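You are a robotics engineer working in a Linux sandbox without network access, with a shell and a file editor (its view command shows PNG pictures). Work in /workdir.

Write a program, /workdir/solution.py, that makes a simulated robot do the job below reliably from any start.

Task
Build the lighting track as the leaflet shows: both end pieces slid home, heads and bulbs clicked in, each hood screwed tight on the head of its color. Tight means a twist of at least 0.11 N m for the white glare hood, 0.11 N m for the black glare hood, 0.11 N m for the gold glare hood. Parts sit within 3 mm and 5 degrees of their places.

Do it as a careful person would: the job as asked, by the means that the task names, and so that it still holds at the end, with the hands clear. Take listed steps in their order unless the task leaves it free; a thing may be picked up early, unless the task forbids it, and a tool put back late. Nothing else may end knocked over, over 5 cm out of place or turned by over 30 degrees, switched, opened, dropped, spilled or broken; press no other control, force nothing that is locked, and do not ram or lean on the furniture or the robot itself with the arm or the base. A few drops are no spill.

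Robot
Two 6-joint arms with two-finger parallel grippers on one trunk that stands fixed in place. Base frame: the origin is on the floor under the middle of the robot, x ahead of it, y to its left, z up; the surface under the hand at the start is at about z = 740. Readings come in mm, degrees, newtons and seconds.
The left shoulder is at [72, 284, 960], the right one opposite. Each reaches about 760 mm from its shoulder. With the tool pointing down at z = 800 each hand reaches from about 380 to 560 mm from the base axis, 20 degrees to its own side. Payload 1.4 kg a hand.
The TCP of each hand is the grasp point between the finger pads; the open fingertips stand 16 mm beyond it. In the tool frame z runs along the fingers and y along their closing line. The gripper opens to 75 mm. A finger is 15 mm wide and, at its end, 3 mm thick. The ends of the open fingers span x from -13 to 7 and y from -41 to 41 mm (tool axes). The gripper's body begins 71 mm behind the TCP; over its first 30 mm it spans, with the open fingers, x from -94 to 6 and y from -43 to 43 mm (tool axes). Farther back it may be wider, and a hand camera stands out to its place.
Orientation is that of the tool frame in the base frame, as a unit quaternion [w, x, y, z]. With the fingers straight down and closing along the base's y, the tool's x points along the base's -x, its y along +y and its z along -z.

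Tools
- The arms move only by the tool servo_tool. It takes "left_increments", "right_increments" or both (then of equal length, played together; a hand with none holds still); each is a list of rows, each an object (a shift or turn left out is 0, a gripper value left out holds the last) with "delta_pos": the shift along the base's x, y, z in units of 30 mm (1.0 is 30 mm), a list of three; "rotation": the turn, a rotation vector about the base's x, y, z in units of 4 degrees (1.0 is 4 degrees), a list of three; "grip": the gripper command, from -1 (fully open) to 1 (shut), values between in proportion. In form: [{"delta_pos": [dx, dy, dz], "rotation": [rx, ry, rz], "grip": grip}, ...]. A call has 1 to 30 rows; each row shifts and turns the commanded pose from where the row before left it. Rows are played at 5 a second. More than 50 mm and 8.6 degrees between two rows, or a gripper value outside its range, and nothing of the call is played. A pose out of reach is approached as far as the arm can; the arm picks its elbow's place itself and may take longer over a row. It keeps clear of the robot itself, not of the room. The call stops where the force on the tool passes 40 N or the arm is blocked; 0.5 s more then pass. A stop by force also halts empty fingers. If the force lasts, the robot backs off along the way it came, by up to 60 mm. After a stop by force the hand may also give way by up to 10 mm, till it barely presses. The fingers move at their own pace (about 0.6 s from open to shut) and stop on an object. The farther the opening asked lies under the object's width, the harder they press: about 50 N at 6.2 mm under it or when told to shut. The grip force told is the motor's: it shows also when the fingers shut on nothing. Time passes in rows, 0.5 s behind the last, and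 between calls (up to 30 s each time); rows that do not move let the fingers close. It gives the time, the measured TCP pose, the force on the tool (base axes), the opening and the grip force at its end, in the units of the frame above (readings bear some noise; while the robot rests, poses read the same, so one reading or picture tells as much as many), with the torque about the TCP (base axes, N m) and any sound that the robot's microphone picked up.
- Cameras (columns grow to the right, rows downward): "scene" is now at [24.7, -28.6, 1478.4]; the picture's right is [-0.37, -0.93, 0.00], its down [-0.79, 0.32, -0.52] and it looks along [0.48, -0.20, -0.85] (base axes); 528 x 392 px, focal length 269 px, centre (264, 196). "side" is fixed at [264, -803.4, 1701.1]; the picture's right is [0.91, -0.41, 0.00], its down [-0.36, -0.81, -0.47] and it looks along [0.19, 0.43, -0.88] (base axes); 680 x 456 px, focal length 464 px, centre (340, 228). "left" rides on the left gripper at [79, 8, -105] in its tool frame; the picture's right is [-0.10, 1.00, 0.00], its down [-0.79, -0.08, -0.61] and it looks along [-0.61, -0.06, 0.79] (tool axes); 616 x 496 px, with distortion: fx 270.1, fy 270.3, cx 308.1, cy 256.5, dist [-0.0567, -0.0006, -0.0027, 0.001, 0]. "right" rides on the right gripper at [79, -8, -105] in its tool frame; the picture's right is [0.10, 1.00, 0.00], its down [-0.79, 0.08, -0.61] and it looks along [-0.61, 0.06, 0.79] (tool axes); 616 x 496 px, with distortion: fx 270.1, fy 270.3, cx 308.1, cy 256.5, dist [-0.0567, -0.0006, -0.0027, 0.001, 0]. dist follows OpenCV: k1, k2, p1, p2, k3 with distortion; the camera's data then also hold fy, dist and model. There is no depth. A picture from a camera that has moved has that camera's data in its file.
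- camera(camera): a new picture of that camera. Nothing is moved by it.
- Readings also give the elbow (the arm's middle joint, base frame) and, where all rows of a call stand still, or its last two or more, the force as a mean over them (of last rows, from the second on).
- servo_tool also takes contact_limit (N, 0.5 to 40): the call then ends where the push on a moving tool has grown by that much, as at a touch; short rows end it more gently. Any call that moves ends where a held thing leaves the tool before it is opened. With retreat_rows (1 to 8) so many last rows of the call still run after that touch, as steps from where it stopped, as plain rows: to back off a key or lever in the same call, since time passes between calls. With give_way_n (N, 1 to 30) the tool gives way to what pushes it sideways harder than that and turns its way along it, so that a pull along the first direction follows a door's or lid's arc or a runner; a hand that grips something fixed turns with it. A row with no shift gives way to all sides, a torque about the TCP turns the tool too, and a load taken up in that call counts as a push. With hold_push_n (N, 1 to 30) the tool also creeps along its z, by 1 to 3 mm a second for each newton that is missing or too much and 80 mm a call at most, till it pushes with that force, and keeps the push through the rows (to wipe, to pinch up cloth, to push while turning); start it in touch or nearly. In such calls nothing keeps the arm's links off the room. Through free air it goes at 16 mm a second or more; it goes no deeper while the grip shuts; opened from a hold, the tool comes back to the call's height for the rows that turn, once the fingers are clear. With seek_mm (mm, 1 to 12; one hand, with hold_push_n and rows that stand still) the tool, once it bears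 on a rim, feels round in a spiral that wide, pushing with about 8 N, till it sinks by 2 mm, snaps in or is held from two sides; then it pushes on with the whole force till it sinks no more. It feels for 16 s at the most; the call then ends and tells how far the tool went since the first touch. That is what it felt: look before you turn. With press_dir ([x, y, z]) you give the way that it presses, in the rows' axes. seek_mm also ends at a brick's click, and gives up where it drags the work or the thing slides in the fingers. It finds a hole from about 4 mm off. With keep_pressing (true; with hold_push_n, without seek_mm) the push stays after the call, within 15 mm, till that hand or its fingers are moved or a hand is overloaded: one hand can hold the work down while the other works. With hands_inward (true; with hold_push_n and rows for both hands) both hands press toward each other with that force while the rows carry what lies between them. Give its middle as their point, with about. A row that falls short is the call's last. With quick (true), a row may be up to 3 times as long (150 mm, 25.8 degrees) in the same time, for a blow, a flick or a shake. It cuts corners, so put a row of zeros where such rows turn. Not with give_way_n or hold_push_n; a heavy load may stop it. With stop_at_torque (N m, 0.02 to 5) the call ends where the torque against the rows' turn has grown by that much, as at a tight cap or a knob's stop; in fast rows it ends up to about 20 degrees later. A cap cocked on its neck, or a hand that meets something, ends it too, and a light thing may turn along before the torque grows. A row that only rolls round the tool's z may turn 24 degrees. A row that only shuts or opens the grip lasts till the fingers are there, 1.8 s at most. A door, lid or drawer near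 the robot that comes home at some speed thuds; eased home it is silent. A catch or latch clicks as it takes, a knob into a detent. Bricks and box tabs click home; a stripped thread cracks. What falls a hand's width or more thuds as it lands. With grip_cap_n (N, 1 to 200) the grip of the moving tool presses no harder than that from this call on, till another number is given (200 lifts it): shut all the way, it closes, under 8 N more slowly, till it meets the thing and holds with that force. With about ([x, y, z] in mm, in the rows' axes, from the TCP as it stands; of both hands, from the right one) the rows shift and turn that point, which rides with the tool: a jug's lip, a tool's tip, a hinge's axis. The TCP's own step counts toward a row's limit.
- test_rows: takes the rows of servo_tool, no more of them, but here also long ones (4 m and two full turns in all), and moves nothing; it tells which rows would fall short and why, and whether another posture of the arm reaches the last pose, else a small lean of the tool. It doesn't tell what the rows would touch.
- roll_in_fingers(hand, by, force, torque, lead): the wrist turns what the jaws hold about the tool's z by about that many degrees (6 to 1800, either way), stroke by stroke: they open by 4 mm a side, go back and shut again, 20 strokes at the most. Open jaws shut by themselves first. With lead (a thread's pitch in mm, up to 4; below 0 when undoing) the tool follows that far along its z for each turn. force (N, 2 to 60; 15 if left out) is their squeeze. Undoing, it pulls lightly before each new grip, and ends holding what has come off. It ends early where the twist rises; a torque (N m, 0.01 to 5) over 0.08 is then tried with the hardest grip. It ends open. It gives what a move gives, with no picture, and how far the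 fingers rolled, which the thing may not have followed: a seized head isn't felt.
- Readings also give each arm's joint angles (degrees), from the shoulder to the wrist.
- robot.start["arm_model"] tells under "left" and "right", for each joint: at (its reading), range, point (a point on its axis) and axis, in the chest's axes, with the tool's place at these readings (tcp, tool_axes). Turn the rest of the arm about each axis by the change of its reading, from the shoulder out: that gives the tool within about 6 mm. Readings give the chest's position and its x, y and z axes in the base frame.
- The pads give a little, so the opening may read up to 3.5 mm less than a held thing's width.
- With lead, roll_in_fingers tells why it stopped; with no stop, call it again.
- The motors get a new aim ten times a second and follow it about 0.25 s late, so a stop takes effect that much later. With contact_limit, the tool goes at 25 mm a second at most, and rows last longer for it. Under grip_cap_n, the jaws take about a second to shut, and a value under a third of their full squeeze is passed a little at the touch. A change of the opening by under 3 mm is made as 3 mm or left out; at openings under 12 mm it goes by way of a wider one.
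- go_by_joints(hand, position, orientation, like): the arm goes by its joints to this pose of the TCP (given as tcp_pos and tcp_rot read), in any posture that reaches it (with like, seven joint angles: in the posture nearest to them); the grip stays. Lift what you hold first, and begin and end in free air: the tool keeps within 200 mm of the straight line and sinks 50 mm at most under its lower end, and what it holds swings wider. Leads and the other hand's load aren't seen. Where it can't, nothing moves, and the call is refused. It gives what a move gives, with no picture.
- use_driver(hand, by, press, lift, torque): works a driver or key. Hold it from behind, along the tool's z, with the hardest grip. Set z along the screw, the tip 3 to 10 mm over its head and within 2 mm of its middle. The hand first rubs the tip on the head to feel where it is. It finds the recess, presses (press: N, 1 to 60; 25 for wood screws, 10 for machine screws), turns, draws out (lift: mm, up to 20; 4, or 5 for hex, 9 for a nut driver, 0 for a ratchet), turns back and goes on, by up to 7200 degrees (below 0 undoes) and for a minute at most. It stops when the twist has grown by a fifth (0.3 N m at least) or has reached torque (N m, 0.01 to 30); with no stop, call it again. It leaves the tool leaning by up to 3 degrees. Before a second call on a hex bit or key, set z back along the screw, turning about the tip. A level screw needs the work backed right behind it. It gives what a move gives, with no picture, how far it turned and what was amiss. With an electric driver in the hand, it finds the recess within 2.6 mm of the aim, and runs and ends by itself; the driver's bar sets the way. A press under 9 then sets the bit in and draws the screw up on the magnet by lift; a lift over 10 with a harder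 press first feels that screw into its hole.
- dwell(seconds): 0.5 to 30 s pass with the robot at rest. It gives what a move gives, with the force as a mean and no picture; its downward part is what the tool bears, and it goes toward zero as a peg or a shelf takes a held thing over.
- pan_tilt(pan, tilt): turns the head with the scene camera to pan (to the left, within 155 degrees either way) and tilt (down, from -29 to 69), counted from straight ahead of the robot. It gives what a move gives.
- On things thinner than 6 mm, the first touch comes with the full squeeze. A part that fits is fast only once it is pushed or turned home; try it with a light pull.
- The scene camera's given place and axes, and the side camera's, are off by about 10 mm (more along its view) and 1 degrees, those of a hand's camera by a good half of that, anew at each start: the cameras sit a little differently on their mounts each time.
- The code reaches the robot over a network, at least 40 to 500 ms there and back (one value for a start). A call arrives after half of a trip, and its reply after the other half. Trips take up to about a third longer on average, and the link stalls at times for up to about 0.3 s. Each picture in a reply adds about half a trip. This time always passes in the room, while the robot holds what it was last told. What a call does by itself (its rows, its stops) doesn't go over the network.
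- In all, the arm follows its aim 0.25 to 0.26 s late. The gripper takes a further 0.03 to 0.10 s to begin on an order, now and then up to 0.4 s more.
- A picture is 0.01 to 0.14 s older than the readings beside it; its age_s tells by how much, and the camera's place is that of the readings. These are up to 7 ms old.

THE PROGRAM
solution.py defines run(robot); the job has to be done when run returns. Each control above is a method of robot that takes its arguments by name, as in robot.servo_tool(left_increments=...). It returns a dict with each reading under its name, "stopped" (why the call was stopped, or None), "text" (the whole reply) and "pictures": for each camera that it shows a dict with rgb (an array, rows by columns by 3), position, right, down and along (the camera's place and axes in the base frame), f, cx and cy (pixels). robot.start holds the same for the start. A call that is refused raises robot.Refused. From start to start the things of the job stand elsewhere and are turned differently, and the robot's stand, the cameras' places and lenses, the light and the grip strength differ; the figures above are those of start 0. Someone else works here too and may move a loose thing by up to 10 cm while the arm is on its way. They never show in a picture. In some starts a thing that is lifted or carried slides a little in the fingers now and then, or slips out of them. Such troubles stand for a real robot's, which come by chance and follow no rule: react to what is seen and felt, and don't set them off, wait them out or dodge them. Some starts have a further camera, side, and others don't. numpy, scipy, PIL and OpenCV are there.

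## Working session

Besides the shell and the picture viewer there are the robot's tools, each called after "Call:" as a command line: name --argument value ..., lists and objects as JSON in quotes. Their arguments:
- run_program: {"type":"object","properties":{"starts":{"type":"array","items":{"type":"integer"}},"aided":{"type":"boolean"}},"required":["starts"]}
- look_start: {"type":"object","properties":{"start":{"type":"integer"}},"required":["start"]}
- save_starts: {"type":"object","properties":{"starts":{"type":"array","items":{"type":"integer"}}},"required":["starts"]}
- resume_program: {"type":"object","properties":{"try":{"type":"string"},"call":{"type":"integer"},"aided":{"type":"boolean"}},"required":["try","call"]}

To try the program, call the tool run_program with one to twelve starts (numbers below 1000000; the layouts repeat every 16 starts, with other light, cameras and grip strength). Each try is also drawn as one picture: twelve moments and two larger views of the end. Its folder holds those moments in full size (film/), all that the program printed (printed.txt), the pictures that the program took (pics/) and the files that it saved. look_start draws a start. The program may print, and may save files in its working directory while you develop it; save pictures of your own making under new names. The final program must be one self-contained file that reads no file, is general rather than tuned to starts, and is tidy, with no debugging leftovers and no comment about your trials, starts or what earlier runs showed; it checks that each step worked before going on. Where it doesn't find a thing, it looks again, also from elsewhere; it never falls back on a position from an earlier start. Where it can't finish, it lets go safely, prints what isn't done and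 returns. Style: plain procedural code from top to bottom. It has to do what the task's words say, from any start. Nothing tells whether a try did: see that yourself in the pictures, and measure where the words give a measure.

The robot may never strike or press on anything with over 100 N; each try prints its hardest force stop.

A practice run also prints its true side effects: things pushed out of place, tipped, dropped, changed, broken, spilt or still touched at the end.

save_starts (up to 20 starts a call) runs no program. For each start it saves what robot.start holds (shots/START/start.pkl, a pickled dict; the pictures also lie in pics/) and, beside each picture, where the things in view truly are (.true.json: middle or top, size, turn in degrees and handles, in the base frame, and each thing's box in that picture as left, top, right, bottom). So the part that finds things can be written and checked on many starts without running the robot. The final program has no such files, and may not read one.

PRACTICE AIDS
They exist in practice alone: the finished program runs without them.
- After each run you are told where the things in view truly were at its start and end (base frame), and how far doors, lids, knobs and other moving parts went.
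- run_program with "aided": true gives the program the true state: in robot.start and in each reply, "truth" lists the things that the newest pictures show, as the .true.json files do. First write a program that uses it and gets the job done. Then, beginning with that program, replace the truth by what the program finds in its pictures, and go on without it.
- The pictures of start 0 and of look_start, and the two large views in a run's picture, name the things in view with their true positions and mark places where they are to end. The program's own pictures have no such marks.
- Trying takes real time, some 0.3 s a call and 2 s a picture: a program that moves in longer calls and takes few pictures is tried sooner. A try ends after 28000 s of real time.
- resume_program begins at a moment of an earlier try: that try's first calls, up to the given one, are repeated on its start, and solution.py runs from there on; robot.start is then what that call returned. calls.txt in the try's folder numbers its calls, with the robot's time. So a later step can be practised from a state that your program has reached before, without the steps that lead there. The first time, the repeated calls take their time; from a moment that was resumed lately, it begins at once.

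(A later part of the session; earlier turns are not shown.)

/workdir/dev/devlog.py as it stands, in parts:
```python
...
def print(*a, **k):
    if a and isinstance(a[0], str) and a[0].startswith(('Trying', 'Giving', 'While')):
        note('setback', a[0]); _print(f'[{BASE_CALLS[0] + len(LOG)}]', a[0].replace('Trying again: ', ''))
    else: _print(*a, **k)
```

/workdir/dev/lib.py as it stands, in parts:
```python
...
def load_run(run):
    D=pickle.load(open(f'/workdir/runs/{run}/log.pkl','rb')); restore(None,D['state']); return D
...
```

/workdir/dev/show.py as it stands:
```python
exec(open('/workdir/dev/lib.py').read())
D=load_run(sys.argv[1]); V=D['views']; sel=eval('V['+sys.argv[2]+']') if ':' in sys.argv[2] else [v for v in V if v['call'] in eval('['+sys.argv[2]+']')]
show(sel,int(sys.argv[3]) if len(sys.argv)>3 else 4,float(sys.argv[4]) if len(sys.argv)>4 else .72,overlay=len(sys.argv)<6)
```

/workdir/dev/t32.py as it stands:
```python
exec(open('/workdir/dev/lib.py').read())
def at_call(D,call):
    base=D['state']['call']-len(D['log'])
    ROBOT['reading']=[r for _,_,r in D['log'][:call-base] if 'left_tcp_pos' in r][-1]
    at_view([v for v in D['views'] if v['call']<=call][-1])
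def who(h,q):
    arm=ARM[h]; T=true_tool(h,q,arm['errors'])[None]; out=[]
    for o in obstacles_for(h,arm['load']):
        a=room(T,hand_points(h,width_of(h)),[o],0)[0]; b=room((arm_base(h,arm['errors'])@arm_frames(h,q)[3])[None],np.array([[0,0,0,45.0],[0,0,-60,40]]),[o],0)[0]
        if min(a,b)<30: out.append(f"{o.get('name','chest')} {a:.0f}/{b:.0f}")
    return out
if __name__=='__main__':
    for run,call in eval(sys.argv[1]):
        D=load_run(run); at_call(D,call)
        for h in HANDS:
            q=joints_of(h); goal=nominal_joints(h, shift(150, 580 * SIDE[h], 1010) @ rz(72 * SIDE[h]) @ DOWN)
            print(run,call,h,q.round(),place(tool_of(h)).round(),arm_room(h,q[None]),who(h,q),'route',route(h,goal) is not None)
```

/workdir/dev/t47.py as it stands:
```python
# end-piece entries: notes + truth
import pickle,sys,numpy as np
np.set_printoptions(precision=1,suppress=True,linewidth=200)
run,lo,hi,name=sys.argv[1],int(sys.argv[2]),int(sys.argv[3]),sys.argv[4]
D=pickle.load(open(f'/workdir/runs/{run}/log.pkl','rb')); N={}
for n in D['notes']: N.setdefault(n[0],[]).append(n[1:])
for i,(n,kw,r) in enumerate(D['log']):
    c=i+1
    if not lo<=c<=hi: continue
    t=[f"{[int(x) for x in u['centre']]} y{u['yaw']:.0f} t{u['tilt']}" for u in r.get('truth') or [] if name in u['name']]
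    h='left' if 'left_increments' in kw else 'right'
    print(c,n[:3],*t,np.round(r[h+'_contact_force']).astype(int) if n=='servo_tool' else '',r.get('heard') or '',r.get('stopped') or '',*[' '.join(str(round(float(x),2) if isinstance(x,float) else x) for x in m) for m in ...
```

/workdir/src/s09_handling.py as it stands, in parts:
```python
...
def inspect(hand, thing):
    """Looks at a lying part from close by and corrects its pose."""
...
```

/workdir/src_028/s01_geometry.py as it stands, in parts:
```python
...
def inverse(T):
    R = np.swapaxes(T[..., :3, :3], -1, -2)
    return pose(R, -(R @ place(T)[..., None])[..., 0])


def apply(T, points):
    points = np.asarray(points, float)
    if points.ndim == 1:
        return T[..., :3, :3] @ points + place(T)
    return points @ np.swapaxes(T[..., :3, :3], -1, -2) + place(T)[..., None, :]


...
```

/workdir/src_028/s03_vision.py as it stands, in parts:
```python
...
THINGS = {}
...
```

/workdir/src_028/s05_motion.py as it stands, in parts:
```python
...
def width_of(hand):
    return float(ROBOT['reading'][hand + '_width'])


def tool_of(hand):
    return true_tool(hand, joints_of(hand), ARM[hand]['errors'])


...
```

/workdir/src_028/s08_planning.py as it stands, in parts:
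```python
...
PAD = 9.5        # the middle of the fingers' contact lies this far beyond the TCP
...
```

Call:
run_program --starts '[16,17,18,21,22,23,24,25,27,28,30,31]' --aided true

```text
start 16: the program ran to its end; ended at 1771 s after 774 calls; force stops 3, the hardest at 43 N; side effects: none; picture: runs/028_start16/film.png
truly, at the start (base frame, mm): power feed middle [280.0, -79.0, 753.0], turned 136.0 degrees; end cap middle [605.0, -658.0, 753.0], turned 122.0 degrees; white track head middle [379.0, -250.0, 766.0], turned -128.0 degrees; black track head middle [663.0, -86.0, 766.0], turned -49.0 degrees; gold track head middle [554.0, 172.0, 769.0], turned 137.0 degrees; spot bulb middle [569.0, -255.0, 765.0], turned 7.0 degrees; spot bulb middle [699.0, -238.0, 765.0], turned 111.0 degrees; spot bulb middle [324.0, -575.0, 765.0], turned 64.0 degrees; white glare hood middle [511.0, -670.0, 763.0], turned -12.0 degrees; black glare hood middle [666.0, -425.0, 763.0], turned -151.0 degrees; gold glare hood middle [284.0, -682.0, 763.0], turned -23.0 degrees; bulb block middle [558.0, -415.0, 751.0], turned -90.0 degrees; head block middle [554.0, -10.0, 751.0], turned -93.0 degrees
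truly, at the end (base frame, mm): power feed middle [461.0, -70.0, 765.0], turned -90.0 degrees; end cap middle [461.0, -473.0, 765.0], turned -90.0 degrees; white track head middle [461.0, -170.0, 806.0], turned 89.0 degrees; black track head middle [326.0, -227.0, 770.0], turned 46.0 degrees; gold track head middle [461.0, -390.0, 806.0], turned 90.0 degrees; spot bulb middle [353.0, -200.0, 769.0], turned 135.0 degrees; spot bulb middle [461.0, -170.0, 844.0], turned -1.0 degrees; spot bulb middle [461.0, -390.0, 844.0], turned 155.0 degrees; white glare hood middle [461.0, -170.0, 865.0], turned 91.0 degrees; black glare hood middle [844.0, 166.0, 769.0], turned -115.0 degrees; gold glare hood middle [284.0, -682.0, 763.0], turned -23.0 degrees
[190] the black head slipped out of the fingers.
[303] the bulb 1 is not where it was.
[584] the black hood slipped out of the fingers.
[658] the black hood does not come down to its thread.
[664] stopped on the way: stopped in row 4 (right hand): the force on the tool passed its limit at 43 N (the readings are from after the stop); the commanded pose is now the measured one.
[671] stopped on the way: stopped in row 5 (right hand): the force on the tool passed its limit at 40 N (the readings are from after the stop); the commanded pose is now the measured one.
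[678] stopped on the way: stopped in row 6 (right hand): the force on the tool passed its limit at 43 N (the readings are from after the stop); the commanded pose is now the measured one.
[685] the arm does not get there.
[691] the arm does not get there.
[701] the black hood is not where it was.
[752] the black hood is not between the fingers.
[758] the black hood is not where it was.
[772] no way to take the black hood to its place.
[772] Giving up: the black hood could not be fitted.
Not done: black hood, gold hood.
real 3001 s, cpu 179 s, 143 views

start 17: the program ran to its end; ended at 1750 s after 849 calls; force stops 0; side effects: none; picture: runs/028_start17/film.png
truly, at the start (base frame, mm): power feed middle [322.0, -56.0, 753.0], turned -88.0 degrees; end cap middle [418.0, -24.0, 753.0], turned 97.0 degrees; white track head middle [408.0, 287.0, 766.0], turned -125.0 degrees; black track head middle [660.0, 369.0, 769.0], turned 97.0 degrees; gold track head middle [555.0, 242.0, 766.0], turned 166.0 degrees; spot bulb middle [726.0, -80.0, 765.0], turned -12.0 degrees; spot bulb middle [662.0, -202.0, 765.0], turned -144.0 degrees; spot bulb middle [611.0, -23.0, 765.0], turned 30.0 degrees; white glare hood middle [562.0, -448.0, 763.0], turned 1.0 degrees; black glare hood middle [596.0, -563.0, 763.0], turned -160.0 degrees; gold glare hood middle [440.0, -460.0, 763.0], turned -157.0 degrees; bulb block middle [608.0, -215.0, 751.0], turned -90.0 degrees
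truly, at the end (base frame, mm): power feed middle [511.0, 130.0, 765.0], turned -90.0 degrees; end cap middle [511.0, -273.0, 765.0], turned -90.0 degrees; white track head middle [511.0, 30.0, 806.0], turned 89.0 degrees; black track head middle [511.0, -80.0, 806.0], turned 89.0 degrees; gold track head middle [511.0, -190.0, 806.0], turned 89.0 degrees; spot bulb middle [511.0, -80.0, 844.0], turned -79.0 degrees; spot bulb middle [511.0, -190.0, 844.0], turned 145.0 degrees; spot bulb middle [511.0, 30.0, 844.0], turned 29.0 degrees; white glare hood middle [511.0, 30.0, 865.0], turned 166.0 degrees; black glare hood middle [511.0, -80.0, 865.0], turned -54.0 degrees; gold glare hood middle [511.0, -190.0, 865.0], turned -75.0 degrees
The lighting track is built.
real 2817 s, cpu 132 s, 110 views

start 18: the program ran to its end; ended at 2071 s after 862 calls; force stops 0; side effects: none; picture: runs/028_start18/film.png
truly, at the start (base frame, mm): power feed middle [372.0, 340.0, 753.0], turned 170.0 degrees; end cap middle [367.0, -222.0, 753.0], turned -163.0 degrees; white track head middle [382.0, 169.0, 768.0], turned 85.0 degrees; black track head middle [523.0, 0.0, 768.0], turned 1.0 degrees; gold track head middle [600.0, 290.0, 776.0], turned 61.0 degrees; spot bulb middle [687.0, -246.0, 759.0], turned -99.0 degrees; spot bulb middle [590.0, -529.0, 765.0], turned -11.0 degrees; spot bulb middle [291.0, -215.0, 765.0], turned 10.0 degrees; white glare hood middle [664.0, -380.0, 763.0], turned -88.0 degrees; black glare hood middle [539.0, -429.0, 763.0], turned -97.0 degrees; gold glare hood middle [329.0, -574.0, 763.0], turned -130.0 degrees; head block middle [561.0, 190.0, 751.0], turned -90.0 degrees
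truly, at the end (base frame, mm): power feed middle [461.0, 130.0, 765.0], turned -90.0 degrees; end cap middle [461.0, -273.0, 765.0], turned -90.0 degrees; white track head middle [461.0, 29.0, 806.0], turned 89.0 degrees; black track head middle [461.0, -80.0, 806.0], turned 89.0 degrees; gold track head middle [461.0, -190.0, 805.0], turned 89.0 degrees; spot bulb middle [462.0, -80.0, 844.0], turned -146.0 degrees; spot bulb middle [461.0, -190.0, 844.0], turned -5.0 degrees; spot bulb middle [461.0, 29.0, 844.0], turned -52.0 degrees; white glare hood middle [461.0, 28.0, 866.0], turned -31.0 degrees; black glare hood middle [462.0, -79.0, 865.0], turned 64.0 degrees; gold glare hood middle [461.0, -190.0, 865.0], turned -27.0 degrees
[743] the gold hood is not where it was.
The lighting track is built.
real 3440 s, cpu 147 s, 115 views

start 21: the program ran to its end; ended at 1815 s after 842 calls; force stops 0; side effects: none; picture: runs/028_start21/film.png
truly, at the start (base frame, mm): power feed middle [364.0, 546.0, 753.0], turned 119.0 degrees; end cap middle [362.0, -202.0, 753.0], turned -61.0 degrees; white track head middle [334.0, 260.0, 768.0], turned 98.0 degrees; black track head middle [385.0, 404.0, 778.0], turned 180.0 degrees; gold track head middle [641.0, 473.0, 766.0], turned -6.0 degrees; spot bulb middle [517.0, 228.0, 765.0], turned 152.0 degrees; spot bulb middle [612.0, 195.0, 765.0], turned -147.0 degrees; spot bulb middle [292.0, -285.0, 765.0], turned 59.0 degrees; white glare hood middle [490.0, -291.0, 763.0], turned 36.0 degrees; black glare hood middle [625.0, -159.0, 763.0], turned 124.0 degrees; gold glare hood middle [267.0, 120.0, 763.0], turned -51.0 degrees; bulb block middle [508.0, 35.0, 751.0], turned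 -90.0 degrees; head block middle [574.0, 453.0, 751.0], turned -89.0 degrees
truly, at the end (base frame, mm): power feed middle [411.0, 380.0, 765.0], turned -90.0 degrees; end cap middle [411.0, -23.0, 765.0], turned -89.0 degrees; white track head middle [411.0, 280.0, 806.0], turned 89.0 degrees; black track head middle [411.0, 171.0, 806.0], turned 89.0 degrees; gold track head middle [411.0, 60.0, 806.0], turned 89.0 degrees; spot bulb middle [411.0, 280.0, 844.0], turned -119.0 degrees; spot bulb middle [411.0, 171.0, 844.0], turned -163.0 degrees; spot bulb middle [411.0, 60.0, 844.0], turned 13.0 degrees; white glare hood middle [411.0, 280.0, 865.0], turned -30.0 degrees; black glare hood middle [411.0, 171.0, 865.0], turned 138.0 degrees; gold glare hood middle [411.0, 60.0, 865.0], turned 20.0 degrees
[255] the gold head cannot be taken as planned.
The lighting track is built.
real 3157 s, cpu 134 s, 107 views

start 22: the program ran to its end; ended at 1652 s after 736 calls; force stops 0; side effects: none; picture: runs/028_start22/film.png
truly, at the start (base frame, mm): power feed middle [373.0, 376.0, 753.0], turned 123.0 degrees; end cap middle [271.0, -23.0, 753.0], turned 153.0 degrees; white track head middle [636.0, -50.0, 766.0], turned 11.0 degrees; black track head middle [384.0, 261.0, 766.0], turned 7.0 degrees; gold track head middle [409.0, 458.0, 766.0], turned 115.0 degrees; spot bulb middle [640.0, -321.0, 765.0], turned 12.0 degrees; spot bulb middle [621.0, -225.0, 759.0], turned -93.0 degrees; spot bulb middle [440.0, -554.0, 765.0], turned 130.0 degrees; white glare hood middle [587.0, -511.0, 763.0], turned 169.0 degrees; black glare hood middle [306.0, -292.0, 763.0], turned 40.0 degrees; gold glare hood middle [404.0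, -367.0, 763.0], turned -25.0 degrees; head block middle [561.0, 240.0, 751.0], turned -90.0 degrees; bulb block middle [558.0, -165.0, 751.0], turned -90.0 degrees
truly, at the end (base frame, mm): power feed middle [461.0, 180.0, 765.0], turned -90.0 degrees; end cap middle [461.0, -223.0, 765.0], turned -90.0 degrees; white track head middle [461.0, 80.0, 806.0], turned 89.0 degrees; black track head middle [461.0, -29.0, 806.0], turned 89.0 degrees; gold track head middle [461.0, -140.0, 806.0], turned 89.0 degrees; spot bulb middle [461.0, -29.0, 844.0], turned -12.0 degrees; spot bulb middle [462.0, 80.0, 844.0], turned -137.0 degrees; spot bulb middle [461.0, -140.0, 844.0], turned 146.0 degrees; white glare hood middle [462.0, 80.0, 865.0], turned -28.0 degrees; black glare hood middle [461.0, -29.0, 865.0], turned -176.0 degrees; gold glare hood middle [462.0, -140.0, 865.0], turned 88.0 degrees
The lighting track is built.
real 2795 s, cpu 130 s, 90 views

start 23: the program ran to its end; ended at 1891 s after 907 calls; force stops 0; side effects: none; picture: runs/028_start23/film.png
truly, at the start (base frame, mm): power feed middle [286.0, 363.0, 753.0], turned -108.0 degrees; end cap middle [245.0, -81.0, 753.0], turned 90.0 degrees; white track head middle [534.0, 306.0, 772.0], turned 49.0 degrees; black track head middle [475.0, 451.0, 780.0], turned 158.0 degrees; gold track head middle [509.0, 658.0, 769.0], turned 173.0 degrees; spot bulb middle [553.0, -74.0, 765.0], turned 106.0 degrees; spot bulb middle [367.0, 287.0, 765.0], turned -61.0 degrees; spot bulb middle [304.0, 117.0, 765.0], turned -80.0 degrees; white glare hood middle [646.0, -75.0, 763.0], turned 69.0 degrees; black glare hood middle [634.0, -278.0, 763.0], turned -85.0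 degrees; gold glare hood middle [545.0, -202.0, 763.0], turned 120.0 degrees; bulb block middle [558.0, 85.0, 751.0], turned -90.0 degrees; head block middle [561.0, 490.0, 751.0], turned -90.0 degrees
truly, at the end (base frame, mm): power feed middle [460.0, 431.0, 765.0], turned -87.0 degrees; end cap middle [461.0, 27.0, 765.0], turned -90.0 degrees; white track head middle [461.0, 330.0, 806.0], turned 89.0 degrees; black track head middle [462.0, 220.0, 806.0], turned 89.0 degrees; gold track head middle [461.0, 110.0, 806.0], turned 89.0 degrees; spot bulb middle [461.0, 110.0, 844.0], turned 61.0 degrees; spot bulb middle [461.0, 330.0, 844.0], turned -123.0 degrees; spot bulb middle [462.0, 219.0, 844.0], turned -170.0 degrees; white glare hood middle [461.0, 330.0, 865.0], turned 143.0 degrees; black glare hood middle [463.0, 219.0, 865.0], turned -59.0 degrees; gold glare hood middle [461.0, 110.0, 865.0], turned -76.0 degrees
The lighting track is built.
real 3268 s, cpu 150 s, 136 views

start 24: the program did not end by itself; ended at 111 s after 39 calls; force stops 0; side effects: none; picture: runs/028_start24/film.png
truly, at the start (base frame, mm): power feed middle [387.0, 462.0, 753.0], turned 83.0 degrees; end cap middle [745.0, -94.0, 753.0], turned -12.0 degrees; white track head middle [469.0, 198.0, 766.0], turned 40.0 degrees; black track head middle [465.0, 336.0, 766.0], turned -24.0 degrees; gold track head middle [546.0, 287.0, 777.0], turned 89.0 degrees; spot bulb middle [513.0, -185.0, 765.0], turned 167.0 degrees; spot bulb middle [507.0, 63.0, 765.0], turned -32.0 degrees; spot bulb middle [776.0, -358.0, 765.0], turned -143.0 degrees; white glare hood middle [458.0, -340.0, 763.0], turned 117.0 degrees; black glare hood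 middle [700.0, 57.0, 763.0], turned 5.0 degrees; gold glare hood middle [516.0, -477.0, 763.0], turned -146.0 degrees; head block middle [661.0, 290.0, 751.0], turned -90.0 degrees
truly, at the end (base frame, mm): power feed middle [387.0, 462.0, 753.0], turned 83.0 degrees; end cap middle [745.0, -94.0, 753.0], turned -12.0 degrees; white track head middle [469.0, 198.0, 766.0], turned 40.0 degrees; black track head middle [465.0, 336.0, 766.0], turned -24.0 degrees; gold track head middle [546.0, 287.0, 777.0], turned 89.0 degrees; spot bulb middle [513.0, -185.0, 765.0], turned 167.0 degrees; spot bulb middle [507.0, 63.0, 765.0], turned -32.0 degrees; spot bulb middle [776.0, -358.0, 765.0], turned -143.0 degrees; white glare hood middle [458.0, -340.0, 763.0], turned 117.0 degrees; black glare hood middle [700.0, 57.0, 763.0], turned 5.0 degrees; gold glare hood middle [516.0, -477.0, 763.0], turned -146.0 degrees; bulb block middle [658.0, -115.0, 751.0], turned -90.0 degrees; head block middle [661.0, 290.0, 751.0], turned -90.0 degrees

start 25: the program ran to its end; ended at 198 s after 63 calls; force stops 0; side effects: none; picture: runs/028_start25/film.png
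truly, at the start (base frame, mm): power feed middle [499.0, 796.0, 753.0], turned -18.0 degrees; end cap middle [510.0, 41.0, 753.0], turned -141.0 degrees; white track head middle [525.0, 424.0, 766.0], turned -112.0 degrees; black track head middle [613.0, 592.0, 766.0], turned -36.0 degrees; gold track head middle [310.0, 738.0, 766.0], turned -86.0 degrees; spot bulb middle [300.0, 515.0, 765.0], turned 57.0 degrees; spot bulb middle [256.0, 268.0, 765.0], turned -22.0 degrees; spot bulb middle [594.0, 331.0, 765.0], turned -109.0 degrees; white glare hood middle [606.0, 184.0, 763.0], turned -58.0 degrees; black glare hood middle [238.0, 166.0, 763.0], turned -36.0 degrees; gold glare hood middle [534.0, -130.0, 763.0], turned 76.0 degrees
truly, at the end (base frame, mm): power feed middle [510.0, 844.0, 753.0], turned -23.0 degrees; end cap middle [510.0, 41.0, 753.0], turned -141.0 degrees; white track head middle [525.0, 424.0, 766.0], turned -112.0 degrees; black track head middle [613.0, 592.0, 766.0], turned -36.0 degrees; gold track head middle [310.0, 738.0, 766.0], turned -86.0 degrees; spot bulb middle [300.0, 515.0, 765.0], turned 57.0 degrees; spot bulb middle [256.0, 268.0, 765.0], turned -22.0 degrees; spot bulb middle [594.0, 331.0, 765.0], turned -109.0 degrees; white glare hood middle [606.0, 184.0, 763.0], turned -58.0 degrees; black glare hood middle [238.0, 166.0, 763.0], turned -36.0 degrees; gold glare hood middle [534.0, -130.0, 763.0], turned 76.0 degrees
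[53] the fingers missed the power feed.
[56] the power feed is not where it was.
[61] no way to take the power feed to its place.
[61] no way to take the power feed to its place.
[61] no way to take the power feed to its place.
[61] no way to take the power feed to its place.
[61] no way to take the power feed to its place.
[61] no way to take the power feed to its place.
[61] no way to take the power feed to its place.
[61] no way to take the power feed to its place.
[61] no way to take the power feed to its place.
[61] no way to take the power feed to its place.
[61] Giving up: the power feed could not be fitted.
Not done: power feed, end cap, white head, black head, gold head, bulb 1, bulb 2, bulb 3, white hood, black hood, gold hood.
real 476 s, cpu 65 s, 19 views

start 27: the program ran to its end; ended at 1891 s after 893 calls; force stops 0; side effects: none; picture: runs/028_start27/film.png
truly, at the start (base frame, mm): power feed middle [343.0, 453.0, 753.0], turned 21.0 degrees; end cap middle [334.0, 12.0, 753.0], turned 113.0 degrees; white track head middle [697.0, 156.0, 766.0], turned -151.0 degrees; black track head middle [422.0, 212.0, 766.0], turned -65.0 degrees; gold track head middle [496.0, 419.0, 766.0], turned -36.0 degrees; spot bulb middle [590.0, 91.0, 765.0], turned 170.0 degrees; spot bulb middle [388.0, -231.0, 765.0], turned 13.0 degrees; spot bulb middle [730.0, -225.0, 765.0], turned 12.0 degrees; white glare hood middle [561.0, -279.0, 763.0], turned 55.0 degrees; black glare hood middle [706.0, -83.0, 763.0], turned 124.0 degrees; gold glare hood middle [466.0, -403.0, 763.0], turned -89.0 degrees; head block middle [624.0, 281.0, 751.0], turned -94.0 degrees; bulb block middle [608.0, -65.0, 751.0], turned -90.0 degrees
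truly, at the end (base frame, mm): power feed middle [511.0, 280.0, 765.0], turned -90.0 degrees; end cap middle [511.0, -123.0, 765.0], turned -90.0 degrees; white track head middle [511.0, 180.0, 806.0], turned 89.0 degrees; black track head middle [511.0, 70.0, 806.0], turned 89.0 degrees; gold track head middle [511.0, -40.0, 806.0], turned 89.0 degrees; spot bulb middle [512.0, 180.0, 844.0], turned 169.0 degrees; spot bulb middle [511.0, -40.0, 844.0], turned -46.0 degrees; spot bulb middle [510.0, 70.0, 844.0], turned 35.0 degrees; white glare hood middle [512.0, 180.0, 865.0], turned -100.0 degrees; black glare hood middle [510.0, 70.0, 865.0], turned 167.0 degrees; gold glare hood middle [511.0, -40.0, 865.0], turned 75.0 degrees
[45] the power feed is not where it was.
The lighting track is built.
real 3091 s, cpu 137 s, 115 views

start 28: the program ran to its end; ended at 1810 s after 852 calls; force stops 0; side effects: none; picture: runs/028_start28/film.png
truly, at the start (base frame, mm): power feed middle [227.0, 446.0, 753.0], turned -47.0 degrees; end cap middle [292.0, -231.0, 753.0], turned -80.0 degrees; white track head middle [438.0, 550.0, 766.0], turned 123.0 degrees; black track head middle [348.0, 363.0, 768.0], turned -17.0 degrees; gold track head middle [331.0, 217.0, 767.0], turned -44.0 degrees; spot bulb middle [579.0, 118.0, 765.0], turned 83.0 degrees; spot bulb middle [585.0, 370.0, 765.0], turned -108.0 degrees; spot bulb middle [554.0, -175.0, 765.0], turned 54.0 degrees; white glare hood middle [652.0, -179.0, 763.0], turned -4.0 degrees; black glare hood middle [600.0, -35.0, 763.0], turned 14.0 degrees; gold glare hood middle [381.0, -246.0, 763.0], turned 177.0 degrees; head block middle [498.0, 365.0, 751.0], turned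 -88.0 degrees; bulb block middle [508.0, 35.0, 751.0], turned -90.0 degrees
truly, at the end (base frame, mm): power feed middle [411.0, 380.0, 765.0], turned -90.0 degrees; end cap middle [412.0, -23.0, 765.0], turned -89.0 degrees; white track head middle [411.0, 281.0, 806.0], turned 89.0 degrees; black track head middle [411.0, 170.0, 806.0], turned 89.0 degrees; gold track head middle [411.0, 60.0, 806.0], turned 89.0 degrees; spot bulb middle [411.0, 170.0, 844.0], turned -126.0 degrees; spot bulb middle [411.0, 281.0, 844.0], turned 86.0 degrees; spot bulb middle [411.0, 60.0, 844.0], turned 8.0 degrees; white glare hood middle [411.0, 281.0, 865.0], turned 25.0 degrees; black glare hood middle [411.0, 170.0, 865.0], turned 103.0 degrees; gold glare hood middle [411.0, 60.0, 865.0], turned -33.0 degrees
[319] the bulb 2 is not where it was.
[459] the white hood does not come down to its thread.
The lighting track is built.
real 3161 s, cpu 145 s, 127 views

start 30: the program ran to its end; ended at 1949 s after 827 calls; force stops 0; side effects: none; picture: runs/028_start30/film.png
truly, at the start (base frame, mm): power feed middle [567.0, 193.0, 753.0], turned -101.0 degrees; end cap middle [306.0, -30.0, 753.0], turned 45.0 degrees; white track head middle [542.0, 626.0, 766.0], turned -88.0 degrees; black track head middle [309.0, 444.0, 766.0], turned 39.0 degrees; gold track head middle [564.0, 488.0, 766.0], turned 2.0 degrees; spot bulb middle [303.0, 167.0, 765.0], turned 84.0 degrees; spot bulb middle [385.0, -247.0, 765.0], turned 59.0 degrees; spot bulb middle [596.0, 35.0, 765.0], turned -146.0 degrees; white glare hood middle [594.0, -90.0, 763.0], turned -153.0 degrees; black glare hood middle [537.0, -219.0, 763.0], turned 159.0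 degrees; gold glare hood middle [374.0, -366.0, 763.0], turned -116.0 degrees; head block middle [493.0, 436.0, 751.0], turned -87.0 degrees; bulb block middle [508.0, -15.0, 751.0], turned -90.0 degrees
truly, at the end (base frame, mm): power feed middle [410.0, 330.0, 765.0], turned -90.0 degrees; end cap middle [411.0, -73.0, 765.0], turned -90.0 degrees; white track head middle [411.0, 230.0, 806.0], turned 89.0 degrees; black track head middle [411.0, 121.0, 806.0], turned 89.0 degrees; gold track head middle [411.0, 11.0, 806.0], turned 89.0 degrees; spot bulb middle [411.0, 230.0, 844.0], turned 113.0 degrees; spot bulb middle [411.0, 11.0, 844.0], turned -2.0 degrees; spot bulb middle [411.0, 121.0, 844.0], turned -132.0 degrees; white glare hood middle [411.0, 230.0, 865.0], turned -79.0 degrees; black glare hood middle [411.0, 121.0, 865.0], turned -68.0 degrees; gold glare hood middle [411.0, 11.0, 865.0], turned 46.0 degrees; head block middle [493.0, 436.0, 751.0], turned -87.0 degrees
[47] the power feed is not where it was.
The lighting track is built.
real 3297 s, cpu 130 s, 110 views

start 31: the program ran to its end; ended at 1788 s after 901 calls; force stops 0; side effects: none; picture: runs/028_start31/film.png
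truly, at the start (base frame, mm): power feed middle [247.0, 411.0, 753.0], turned 98.0 degrees; end cap middle [612.0, -63.0, 753.0], turned -4.0 degrees; white track head middle [524.0, 593.0, 770.0], turned -159.0 degrees; black track head middle [363.0, 440.0, 766.0], turned -79.0 degrees; gold track head middle [652.0, 278.0, 766.0], turned -74.0 degrees; spot bulb middle [576.0, 377.0, 765.0], turned 161.0 degrees; spot bulb middle [327.0, 302.0, 765.0], turned -77.0 degrees; spot bulb middle [511.0, 101.0, 765.0], turned -84.0 degrees; white glare hood middle [659.0, 95.0, 763.0], turned 72.0 degrees; black glare hood middle [560.0, -149.0, 763.0], turned -12.0 degrees; gold glare hood middle [273.0, 162.0, 763.0], turned -93.0 degrees; bulb block middle [558.0, 185.0, 751.0], turned -90.0 degrees
truly, at the end (base frame, mm): power feed middle [461.0, 530.0, 765.0], turned -90.0 degrees; end cap middle [461.0, 127.0, 765.0], turned -90.0 degrees; white track head middle [461.0, 430.0, 806.0], turned 89.0 degrees; black track head middle [461.0, 320.0, 806.0], turned 89.0 degrees; gold track head middle [461.0, 210.0, 806.0], turned 89.0 degrees; spot bulb middle [461.0, 430.0, 844.0], turned -110.0 degrees; spot bulb middle [461.0, 320.0, 844.0], turned -168.0 degrees; spot bulb middle [461.0, 210.0, 844.0], turned 155.0 degrees; white glare hood middle [461.0, 430.0, 865.0], turned 87.0 degrees; black glare hood middle [461.0, 321.0, 865.0], turned 107.0 degrees; gold glare hood middle [461.0, 210.0, 865.0], turned -154.0 degrees
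[464] the white hood does not come down to its thread.
[505] the white hood does not come down to its thread.
The lighting track is built.
real 2986 s, cpu 142 s, 131 views
```

```bash
cd /workdir; export OMP_NUM_THREADS=1; ls runs/028_start24; tail -20 runs/028_start24/printed.txt; tail -3 runs/028_start24/calls.txt | cut -c1-300; python dev/t47.py 028_start25 40 62 "power feed" | cut -c1-170
```

```text
calls.txt
film
film.png
pics
printed.txt
solution.py
37 106.6 s camera
38 110.3 s servo_tool
39 110.7 s camera
40 ser [499, 796, 753] y-18 t0 [ 3 -5  2]  
41 ser [499, 796, 753] y-18 t0 [ 2 -4  2]  
42 ser [499, 796, 753] y-18 t0 [ -5 -11   1]  
43 cam [499, 796, 753] y-18 t0    inspect power feed 0.96 0.86 [ 0.8 -2.5  0.5  0.  -0.  -0.1]
44 ser [499, 796, 753] y-18 t0 [1 2 1]  
45 cam [499, 796, 753] y-18 t0    inspect power feed 0.8 0.87 [ 3.2  0.4  3.2  0.3 -0.5  0.5]
46 ser [499, 796, 753] y-18 t0 [-6 -9  2]  
47 ser [498, 796, 753] y-18 t0 [ 5  8 -4]  
48 ser [499, 796, 753] y-17 t0 [3 5 0]  
49 ser [499, 796, 753] y-17 t0 [-2 -3 -2]  
50 ser [499, 797, 753] y-17 t0 [ -6 -10   2]  
51 ser [506, 824, 753] y-19 t0 [ 3  5 -1]  
52 ser [510, 844, 753] y-23 t0 [0 0 1]  
53 ser [510, 844, 753] y-23 t0 [ 1 -1 -3]   setback Trying again: the fingers missed the power feed. leg power feed left 32.04 True 51.56
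54 ser [510, 844, 753] y-23 t0 [ 2  5 -2]  
55 ser [510, 844, 753] y-23 t0 [-1 -2 -2]  
56 cam [510, 844, 753] y-23 t0    inspect power feed 0.07 -0.57 [ 3.3  7.4  2.8  0.1  0.8 -0.6] setback Trying again: the power feed is not where it was.
57 ser [510, 844, 753] y-23 t0 [-3 -4 -2]  
58 ser [510, 844, 753] y-23 t0 [6 4 0]  
59 cam [510, 844, 753] y-23 t0   
60 ser [510, 844, 753] y-23 t0 [-4 -6 -2]  
61 cam [510, 844, 753] y-23 t0    setback Trying again: no way to take the power feed to its place. setback Trying again: no way to take the power feed to its place. setb
62 ser [510, 844, 753] y-23 t0 [2 6 2]  
```

```bash
cd /workdir; export OMP_NUM_THREADS=1; python dev/t47.py 028_start16 575 700 "black glare" | grep -v "twist" | cut -c1-170 | head -120
```

```text
575 cam [666, -425, 763] y-151 t0    inspect black hood 0.95 0.91 [-4.6 -0.  -0.2 -0.   0.   0. ]
576 ser [666, -425, 763] y-151 t0 [-8  2  2]  
577 cam [666, -425, 763] y-151 t0    inspect black hood 0.94 0.92 [-0.8 -2.   0.4  0.   0.  -0. ]
578 ser [666, -425, 763] y-151 t0 [-11   1   2]  
579 ser [666, -425, 763] y-151 t0 [ 5 -1  0]  
580 ser [666, -425, 763] y-151 t0 [ 8 -1 -2]  
581 ser [666, -425, 763] y-151 t0 [-5  1  0]  
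582 ser [666, -425, 763] y-151 t0 [-9  2  2]  
583 ser [666, -425, 763] y-151 t0 [8 0 3]  
584 ser [638, -424, 763] y-153 t0 [ 1  1 -1]  stopped in row 10 (right hand): the held thing left the tool; the commanded pose is now the measured one setback Trying agai
585 ser [638, -424, 763] y-153 t0 [ 2 -1 -2]  
586 ser [638, -424, 763] y-153 t0 [1 0 0]  
587 ser [638, -424, 763] y-153 t0 [ 8 -2 -1]  
588 ser [638, -424, 763] y-153 t0 [ 7 -1 -1]  
589 ser [638, -424, 763] y-153 t0 [ 7 -4  1]  
590 cam [638, -424, 763] y-153 t0   
591 ser [638, -424, 763] y-153 t0 [ 1  0 -1]  
592 cam [638, -424, 763] y-153 t0    leg black hood right 0.91 False 30.0
593 ser [638, -424, 763] y-153 t0 [-1  0 -3]  
594 ser [638, -424, 763] y-153 t0 [-11   2   1]  
595 cam [638, -424, 763] y-153 t0    inspect black hood 0.97 0.91 [-5.1 -1.8 -0.4 -0.   0.  -0. ]
596 ser [638, -424, 763] y-153 t0 [-5  1  1]  
597 cam [638, -424, 763] y-153 t0    inspect black hood 0.93 0.92 [-0.2  0.9  0.6  0.   0.1 -0. ]
598 ser [638, -424, 763] y-153 t0 [-10   3   0]  
599 ser [638, -424, 763] y-153 t0 [3 0 1]  
600 ser [638, -424, 763] y-153 t0 [ 8 -1 -1]  
601 ser [638, -425, 767] y-153 t0 [ 2 -1  1]  
602 ser [625, -419, 814] y-153 t1 [10 -2 -2]  
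603 cam [624, -419, 814] y-153 t1    hold 0.99
604 ser [462, -281, 919] y-93 t1 [ 6 -1  1]  
605 cam [462, -281, 919] y-93 t1    hold 0.95
606 ser [462, -280, 901] y-93 t1 [ 0 -1  2]  
607 cam [462, -280, 901] y-93 t1    hold 0.96 ck blackhood_lined 1380.8
608 ser [463, -279, 900] y-92 t1 [-6  0 -2]  
609 ser [460, -278, 894] y-92 t0 [-1 -1  2]   hang [-0.9  1.   0.1  0.2  0.1  0.2]
610 ser [463, -278, 897] y-92 t1 [ 0 -1 -4]  
611 ser [461, -278, 893] y-92 t0 [0 0 1]   hang [-0.7  0.1 -1.   0.1  0.   0.1]
612 ser [464, -278, 897] y-92 t1 [ 0  0 -3]  
613 ser [462, -278, 895] y-92 t1 [1 0 1]   hang [ 0.1 -0.1  0.9  0.2 -0.1  0.1]
614 ser [461, -278, 892] y-92 t0 [ 1 -1  7]  
615 ser [460, -279, 885] y-93 t1 [1 0 2]   tap [-2.3 -0.5 19.4]
616 ser [460, -279, 879] y-93 t2 [4 0 1]   press 3 [-2.3 -0.6 13.5 -0.1  0.2  0.1] 
617 ser [460, -279, 874] y-93 t2 [-1  0  2]   press 3 [-1.7 -0.2  8.7 -0.1  0.3  0.1] 
618 ser [461, -279, 873] y-93 t1 [-1  0  9]   press 3 [-0.5  0.1  7.8 -0.1 -0.1  0.2] 
619 ser [462, -279, 870] y-93 t1 [ 1 -1 10]   press 6 [ 0.6 -0.5  4.5  0.3 -0.4  0. ] 
620 ser [462, -279, 870] y-93 t1 [ 0 -2 15]   press 6 [ 0.5  0.3  4.4  0.2 -0.4  0.3] 
621 ser [462, -279, 870] y-93 t1 [3 0 6]  
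622 ser [461, -276, 871] y-95 t2 [-2  1  0]  
623 ser [461, -276, 871] y-95 t2 [ 1  0 -3]   leg black hood right 0.03 False 5.0
624 ser [461, -276, 871] y-95 t2 [ 1  0 -3]  
625 ser [461, -276, 871] y-95 t2 [-8 -1 -2]  
626 cam [461, -276, 871] y-95 t2    inspect black hood 0.82 0.49 [-1.6  3.7 -0.3 -2.4  1.1  0. ]
627 ser [461, -276, 871] y-95 t2 [-5 -1  0]  
628 cam [461, -276, 871] y-95 t2    inspect black hood 0.79 0.44 [-0.1  0.3 -0.   0.1 -0.3  0. ]
629 ser [461, -276, 871] y-95 t2 [0 0 2]  
630 ser [461, -276, 871] y-95 t2 [-7  0  1]  
631 ser [459, -275, 921] y-95 t2 [ 1  0 -6] pop 
632 cam [459, -275, 921] y-95 t2    hold 0.8
633 ser [463, -279, 920] y-6 t1 [-1  0 -4]  
634 cam [463, -279, 920] y-6 t1    hold 0.8
635 ser [459, -278, 901] y-5 t1 [-7 -1 -3]  
636 ser [461, -278, 901] y-5 t1 [ 0  1 -3]  
637 cam [461, -278, 901] y-5 t1    hold 0.81
638 ser [463, -279, 902] y-4 t0 [ 4  2 -1]  
639 ser [459, -281, 900] y-5 t1 [-6 -1 -4]  
640 ser [461, -281, 901] y-5 t1 [ 0  0 -3]  
641 ser [463, -281, 901] y-5 t0 [-1  0 -3]  
642 ser [461, -281, 901] y-5 t1 [-4  0 -4]  
643 cam [461, -281, 902] y-5 t1    hold 0.79
644 ser [462, -278, 903] y-5 t0 [-5  0 -3]  
645 ser [460, -278, 900] y-5 t1 [ 3  0 -2]  
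646 ser [462, -278, 902] y-5 t1 [-3 -1 -4]  
647 cam [462, -278, 902] y-5 t1    hold 0.81
648 ser [461, -279, 901] y-5 t1 [-2  0 -4]  
649 cam [461, -279, 901] y-5 t1    hold 0.81 ck blackhood_lined 1461.0
650 ser [462, -278, 899] y-5 t1 [-1 -2 -4]  
651 ser [461, -278, 895] y-5 t1 [ 3  0 -1]   hang [-0.7  0.6 -0.1 -0.2  0.1  0.3]
652 ser [464, -278, 900] y-5 t0 [-1  0 -5]  
653 ser [462, -278, 895] y-5 t0 [ 2  1 -2]   hang [-0.1 -0.2  0.1 -0.1 -0.   0.2]
654 ser [462, -278, 892] y-5 t0 [0 0 0]  
655 ser [460, -277, 886] y-5 t1 [ 0  1 -1]   tap [-3.   0.5 18.7]
656 ser [460, -277, 883] y-5 t1 [-1  1 -2]   press 3 [-1.8  0.6 15.9  0.3  0.4  0.1] 
657 ser [461, -277, 881] y-5 t0 [2 1 2]   press 3 [-0.9  1.6 14.2  0.2 -0.1  0.3] 
658 ser [461, -277, 881] y-5 t0 [ 3  0 12]   press 6 [-1.   0.5 13.6  0.2 -0.1  0.2]  setback Trying again: the black hood does not come down to its thread.
659 ser [461, -277, 881] y-5 t0 [3 2 1]  
660 ser [460, -277, 933] y-5 t0 [-1  1 -5]  
661 cam [460, -277, 934] y-5 t0   
662 ser [308, -321, 864] y-154 t3 [ 3  0 -3]  
663 ser [293, -317, 848] y152 t2 [ 0  0 29]  
664 ser [293, -317, 848] y149 t1 [-2 -1 19]  stopped in row 4 (right hand): the force on the tool passed its limit at 43 N (the readings are from after the stop); the com
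665 ser [294, -317, 848] y149 t1 [ 0 -2 18]  
666 ser [285, -318, 897] y150 t2 [ 0  1 -5]  
667 cam [285, -318, 897] y150 t2   
668 ser [265, -328, 848] y-61 t0 [ 2  3 18]  
669 ser [264, -337, 849] y-47 t2 [-2  5 27]  
670 ser [261, -342, 848] y-46 t4 [-4  4 33]  
671 ser [261, -343, 849] y-46 t4 [-2  0 13]  stopped in row 5 (right hand): the force on the tool passed its limit at 40 N (the readings are from after the stop); the com
672 ser [261, -344, 849] y-46 t3 [-1  2 10]  
673 ser [265, -339, 897] y-46 t5 [ 0 -1 -6]  
674 cam [265, -339, 897] y-46 t5   
675 ser [259, -321, 849] y165 t1 [-2 -4 18]  
676 ser [264, -322, 849] y150 t5 [-6 -2 20]  
677 ser [266, -320, 849] y149 t5 [-6 -4 30]  
678 ser [267, -319, 850] y149 t4 [-3 -2 13]  stopped in row 6 (right hand): the force on the tool passed its limit at 43 N (the readings are from after the stop); the com
679 ser [267, -318, 850] y149 t5 [-1 -2 11]  
680 ser [266, -330, 897] y150 t4 [ 1  2 -5]  
681 cam [266, -330, 897] y150 t4   
682 ser [234, -336, 880] y-78 t11 [ 0  0 -1]  
683 ser [270, -336, 849] y-2 t2 [-4  3 19]  
684 ser [272, -340, 849] y-1 t3 [-5  2 26]  
685 ser [273, -342, 849] y-1 t2 [-7  0 34]   setback Trying again: the arm does not get there.
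686 ser [273, -343, 849] y-1 t2 [-5  1 30]  
687 ser [291, -297, 880] y1 t13 [ 0 -1 -4]  
688 cam [291, -297, 880] y1 t13   
689 ser [270, -350, 857] y-30 t27 [-6 -4 13]  
690 ser [267, -351, 854] y-30 t30 [-3 -9 23]  
691 ser [307, -288, 812] y-25 t57 [-2 -1  1]   setback Trying again: the arm does not get there.
692 ser [307, -285, 810] y-24 t58 [1 0 0]  
693 ser [307, -286, 862] y-23 t58 [ 1  0 -4]  
694 cam [307, -286, 862] y-23 t58   
```

```bash
cd /workdir; export OMP_NUM_THREADS=1; cat > dev/t58.py <<'EOF'
exec(open('/workdir/dev/t32.py').read().split("if __name__")[0])
for run,call,name,h in eval(sys.argv[1]):
    D=load_run(run); at_call(D,call); v=[v for v in D['views'] if v['call']<=call][-1]; look=lambda h:v; th=THINGS[name]; th['T']=inspect(h,th)
    G=inverse(th['T'])@tool_of(h); w=width_of(h); print(run,call,'w',w,'site',apply(G,[0,0,PAD]).round(1),'closing',G[:3,1].round(2),'z',G[:3,2].round(2),'x',G[:3,0].round(2))
    for s in (1,-1): print('   ',apply(G,[[6.6,s*18,16],[-5,s*18,16],[6.6,s*18,0],[-18,s*18,0]]).round(0).tolist())
    print([n for n in D['notes'] if n[1]=='leg' and n[0]<call][-1])
EOF
python dev/t58.py "[('028_start25',50,'power feed','left')]"; python dev/t47.py 027_start9 56 85 "power feed" | cut -c1-120 | grep -n "leg\|hold\|cam"; python dev/show.py 028_start25 "45,56" 2 1.0
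```

```text
028_start25 50 w 52.9 site [-12.8   5.   16.3] closing [-0.21  0.95  0.22] z [ 0.72  0.3  -0.62] x [-0.66  0.03 -0.75]
    [[-16.0, 24.0, 11.0], [-8.0, 24.0, 20.0], [-28.0, 20.0, 21.0], [-11.0, 19.0, 40.0]]
    [[-9.0, -10.0, 3.0], [-1.0, -10.0, 12.0], [-20.0, -15.0, 13.0], [-4.0, -16.0, 32.0]]
(38, 'leg', 'power feed', 'left', np.float64(30.588857470300294), True, np.float64(51.04274845439872))
2:57 cam [499, 796, 753] y-18 t0   
7:62 cam [499, 796, 753] y-18 t0    leg power feed left 25.36 True 55.0
11:66 cam [499, 796, 753] y-18 t0   
13:68 cam [499, 796, 753] y-18 t0   
19:74 cam [477, 793, 794] y4 t1    hold 0.95
21:76 cam [234, 620, 798] y87 t1   
26:81 cam [238, 650, 753] y88 t0    leg power feed left 6.96 True 0.0
29:84 cam [238, 650, 753] y88 t0   
```

View /workdir/pics/a.png

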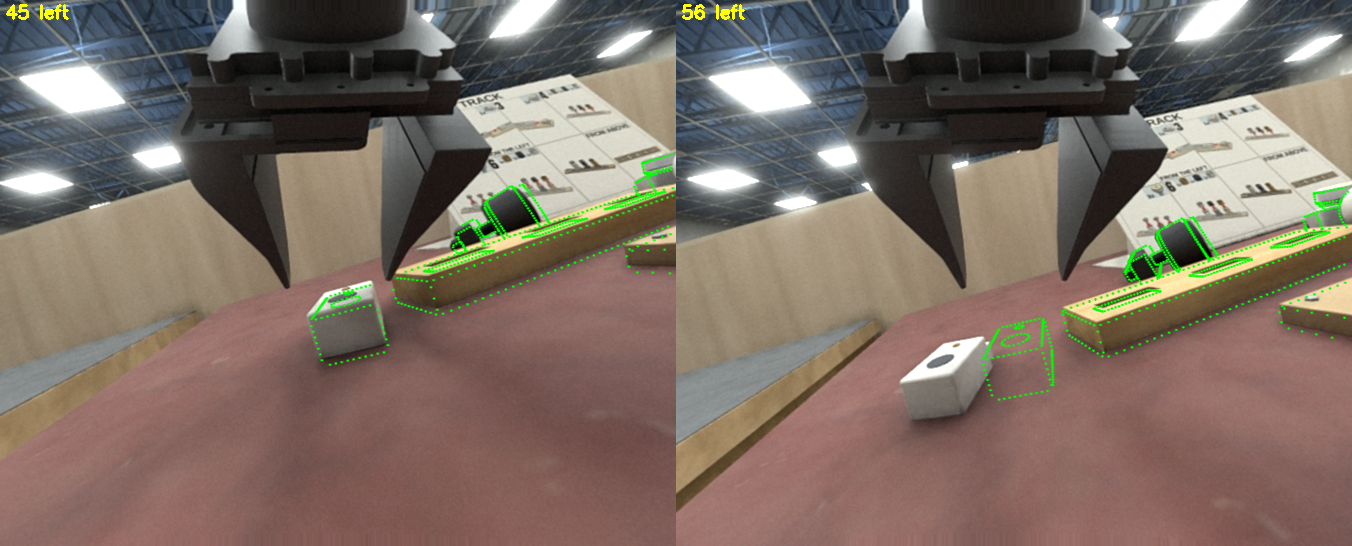

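```bash
cd /workdir; export OMP_NUM_THREADS=1; python dev/t27.py 028_start25 44 52 | cut -c1-170; cat dev/t27.py; ls runs/028_start24/pics | tail -3; cat runs/028_start24/calls.txt | wc -l; ls -la runs/028_start24
```

```text
44 l 8 q [-57.2  76.   35.   31.9  52.1 -57.2] tool [465.5 779.5 792. ] cmd [ 14.5   0.6 -27.2   0.3   0.3   0.9] F [1. 2. 1.]  
46 l 7 q [-56.2  79.7  33.2  28.8  52.7 -54.9] tool [476.7 777.2 768.8] cmd [ 11.9  -1.8 -23.8  -0.4  -0.4   0.9] F [-6. -9.  2.]  
47 l 5 q [-56.2  79.4  34.2  28.5  53.2 -54.6] tool [474.9 775.7 765.4] cmd [-0.9 -0.4  4.3 -0.2  0.3  0.2] F [ 5.  8. -4.]  
48 l 6 q [-56.3  79.5  32.7  28.4  52.8 -54.6] tool [477.4 781.3 774. ] cmd [ 2.   1.3  3.7  0.5 -0.9 -1.1] F [3. 5. 0.]  
49 l 5 q [-56.2  79.4  34.2  28.3  53.  -54.7] tool [475.5 776.1 766.2] cmd [-2.3 -1.2 -4.2 -0.1  1.2  0.4] F [-2. -3. -2.]  
50 l 6 q [-56.3  80.3  29.9  30.4  53.  -54.8] tool [478.5 783.  778.8] cmd [ 2.   1.   6.3 -0.  -1.  -0.6] F [ -6. -10.   2.]  
51 l 1 q [-56.3  80.6  29.9  30.4  52.1 -54.9] tool [479.2 780.7 776.4] cmd [0 0 0 0 0 0] F [ 3.  5. -1.]  
52 l 1 q [-56.4  80.7  29.8  30.5  52.1 -55. ] tool [478.7 781.2 776.3] cmd [0 0 0 0 0 0] F [ 0. -0.  1.]  
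{'left': array([ 0.1, -0.3,  0.7, -0.6, -0.4,  0.2]), 'right': array([ 0.1, -1. ,  1. , -0.5,  1.2,  6.3])}
exec(open('/workdir/dev/lib.py').read())
D=load_run(sys.argv[1]); lo,hi=int(sys.argv[2]),int(sys.argv[3]); base=D['state']['call']-len(D['log'])
np.set_printoptions(precision=1)
for i,(n,kw,r) in enumerate(D['log']):
    c=base+i+1
    if lo<=c<=hi and n=='servo_tool':
        h='left' if 'left_increments' in kw else 'right'; ROBOT['reading']=r; rows=kw[h+'_increments']
        d=np.sum([np.r_[np.array(x.get('delta_pos',[0,0,0]))*30,np.array(x.get('rotation',[0,0,0]))*4] for x in rows],0)
        print(c,h[0],len(rows),'q',joints_of(h),'tool',place(tool_of(h)),'cmd',d,'F',np.round(r[h+'_contact_force']),(r['stopped'] or '')[:60],r.get('heard') or '')
print({h:ARM[h]['errors'][6:12] for h in HANDS})
051_right.png
054_right.json
054_right.png
39
total 1420
drwxr-xr-x  4 agent agent    4096 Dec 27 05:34 .
drwxr-xr-x 69 agent agent    4096 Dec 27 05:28 ..
-rw-r--r--  1 agent agent     738 Jan  1  1970 calls.txt
drwxr-xr-x  2 agent agent    4096 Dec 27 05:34 film
-rw-r--r--  1 agent agent 1317394 Jan  1  1970 film.png
drwxr-xr-x  2 agent agent    4096 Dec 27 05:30 pics
-rw-r--r--  1 agent agent       0 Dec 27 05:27 printed.txt
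-rw-r--r--  1 agent agent  113332 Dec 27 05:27 solution.py
```

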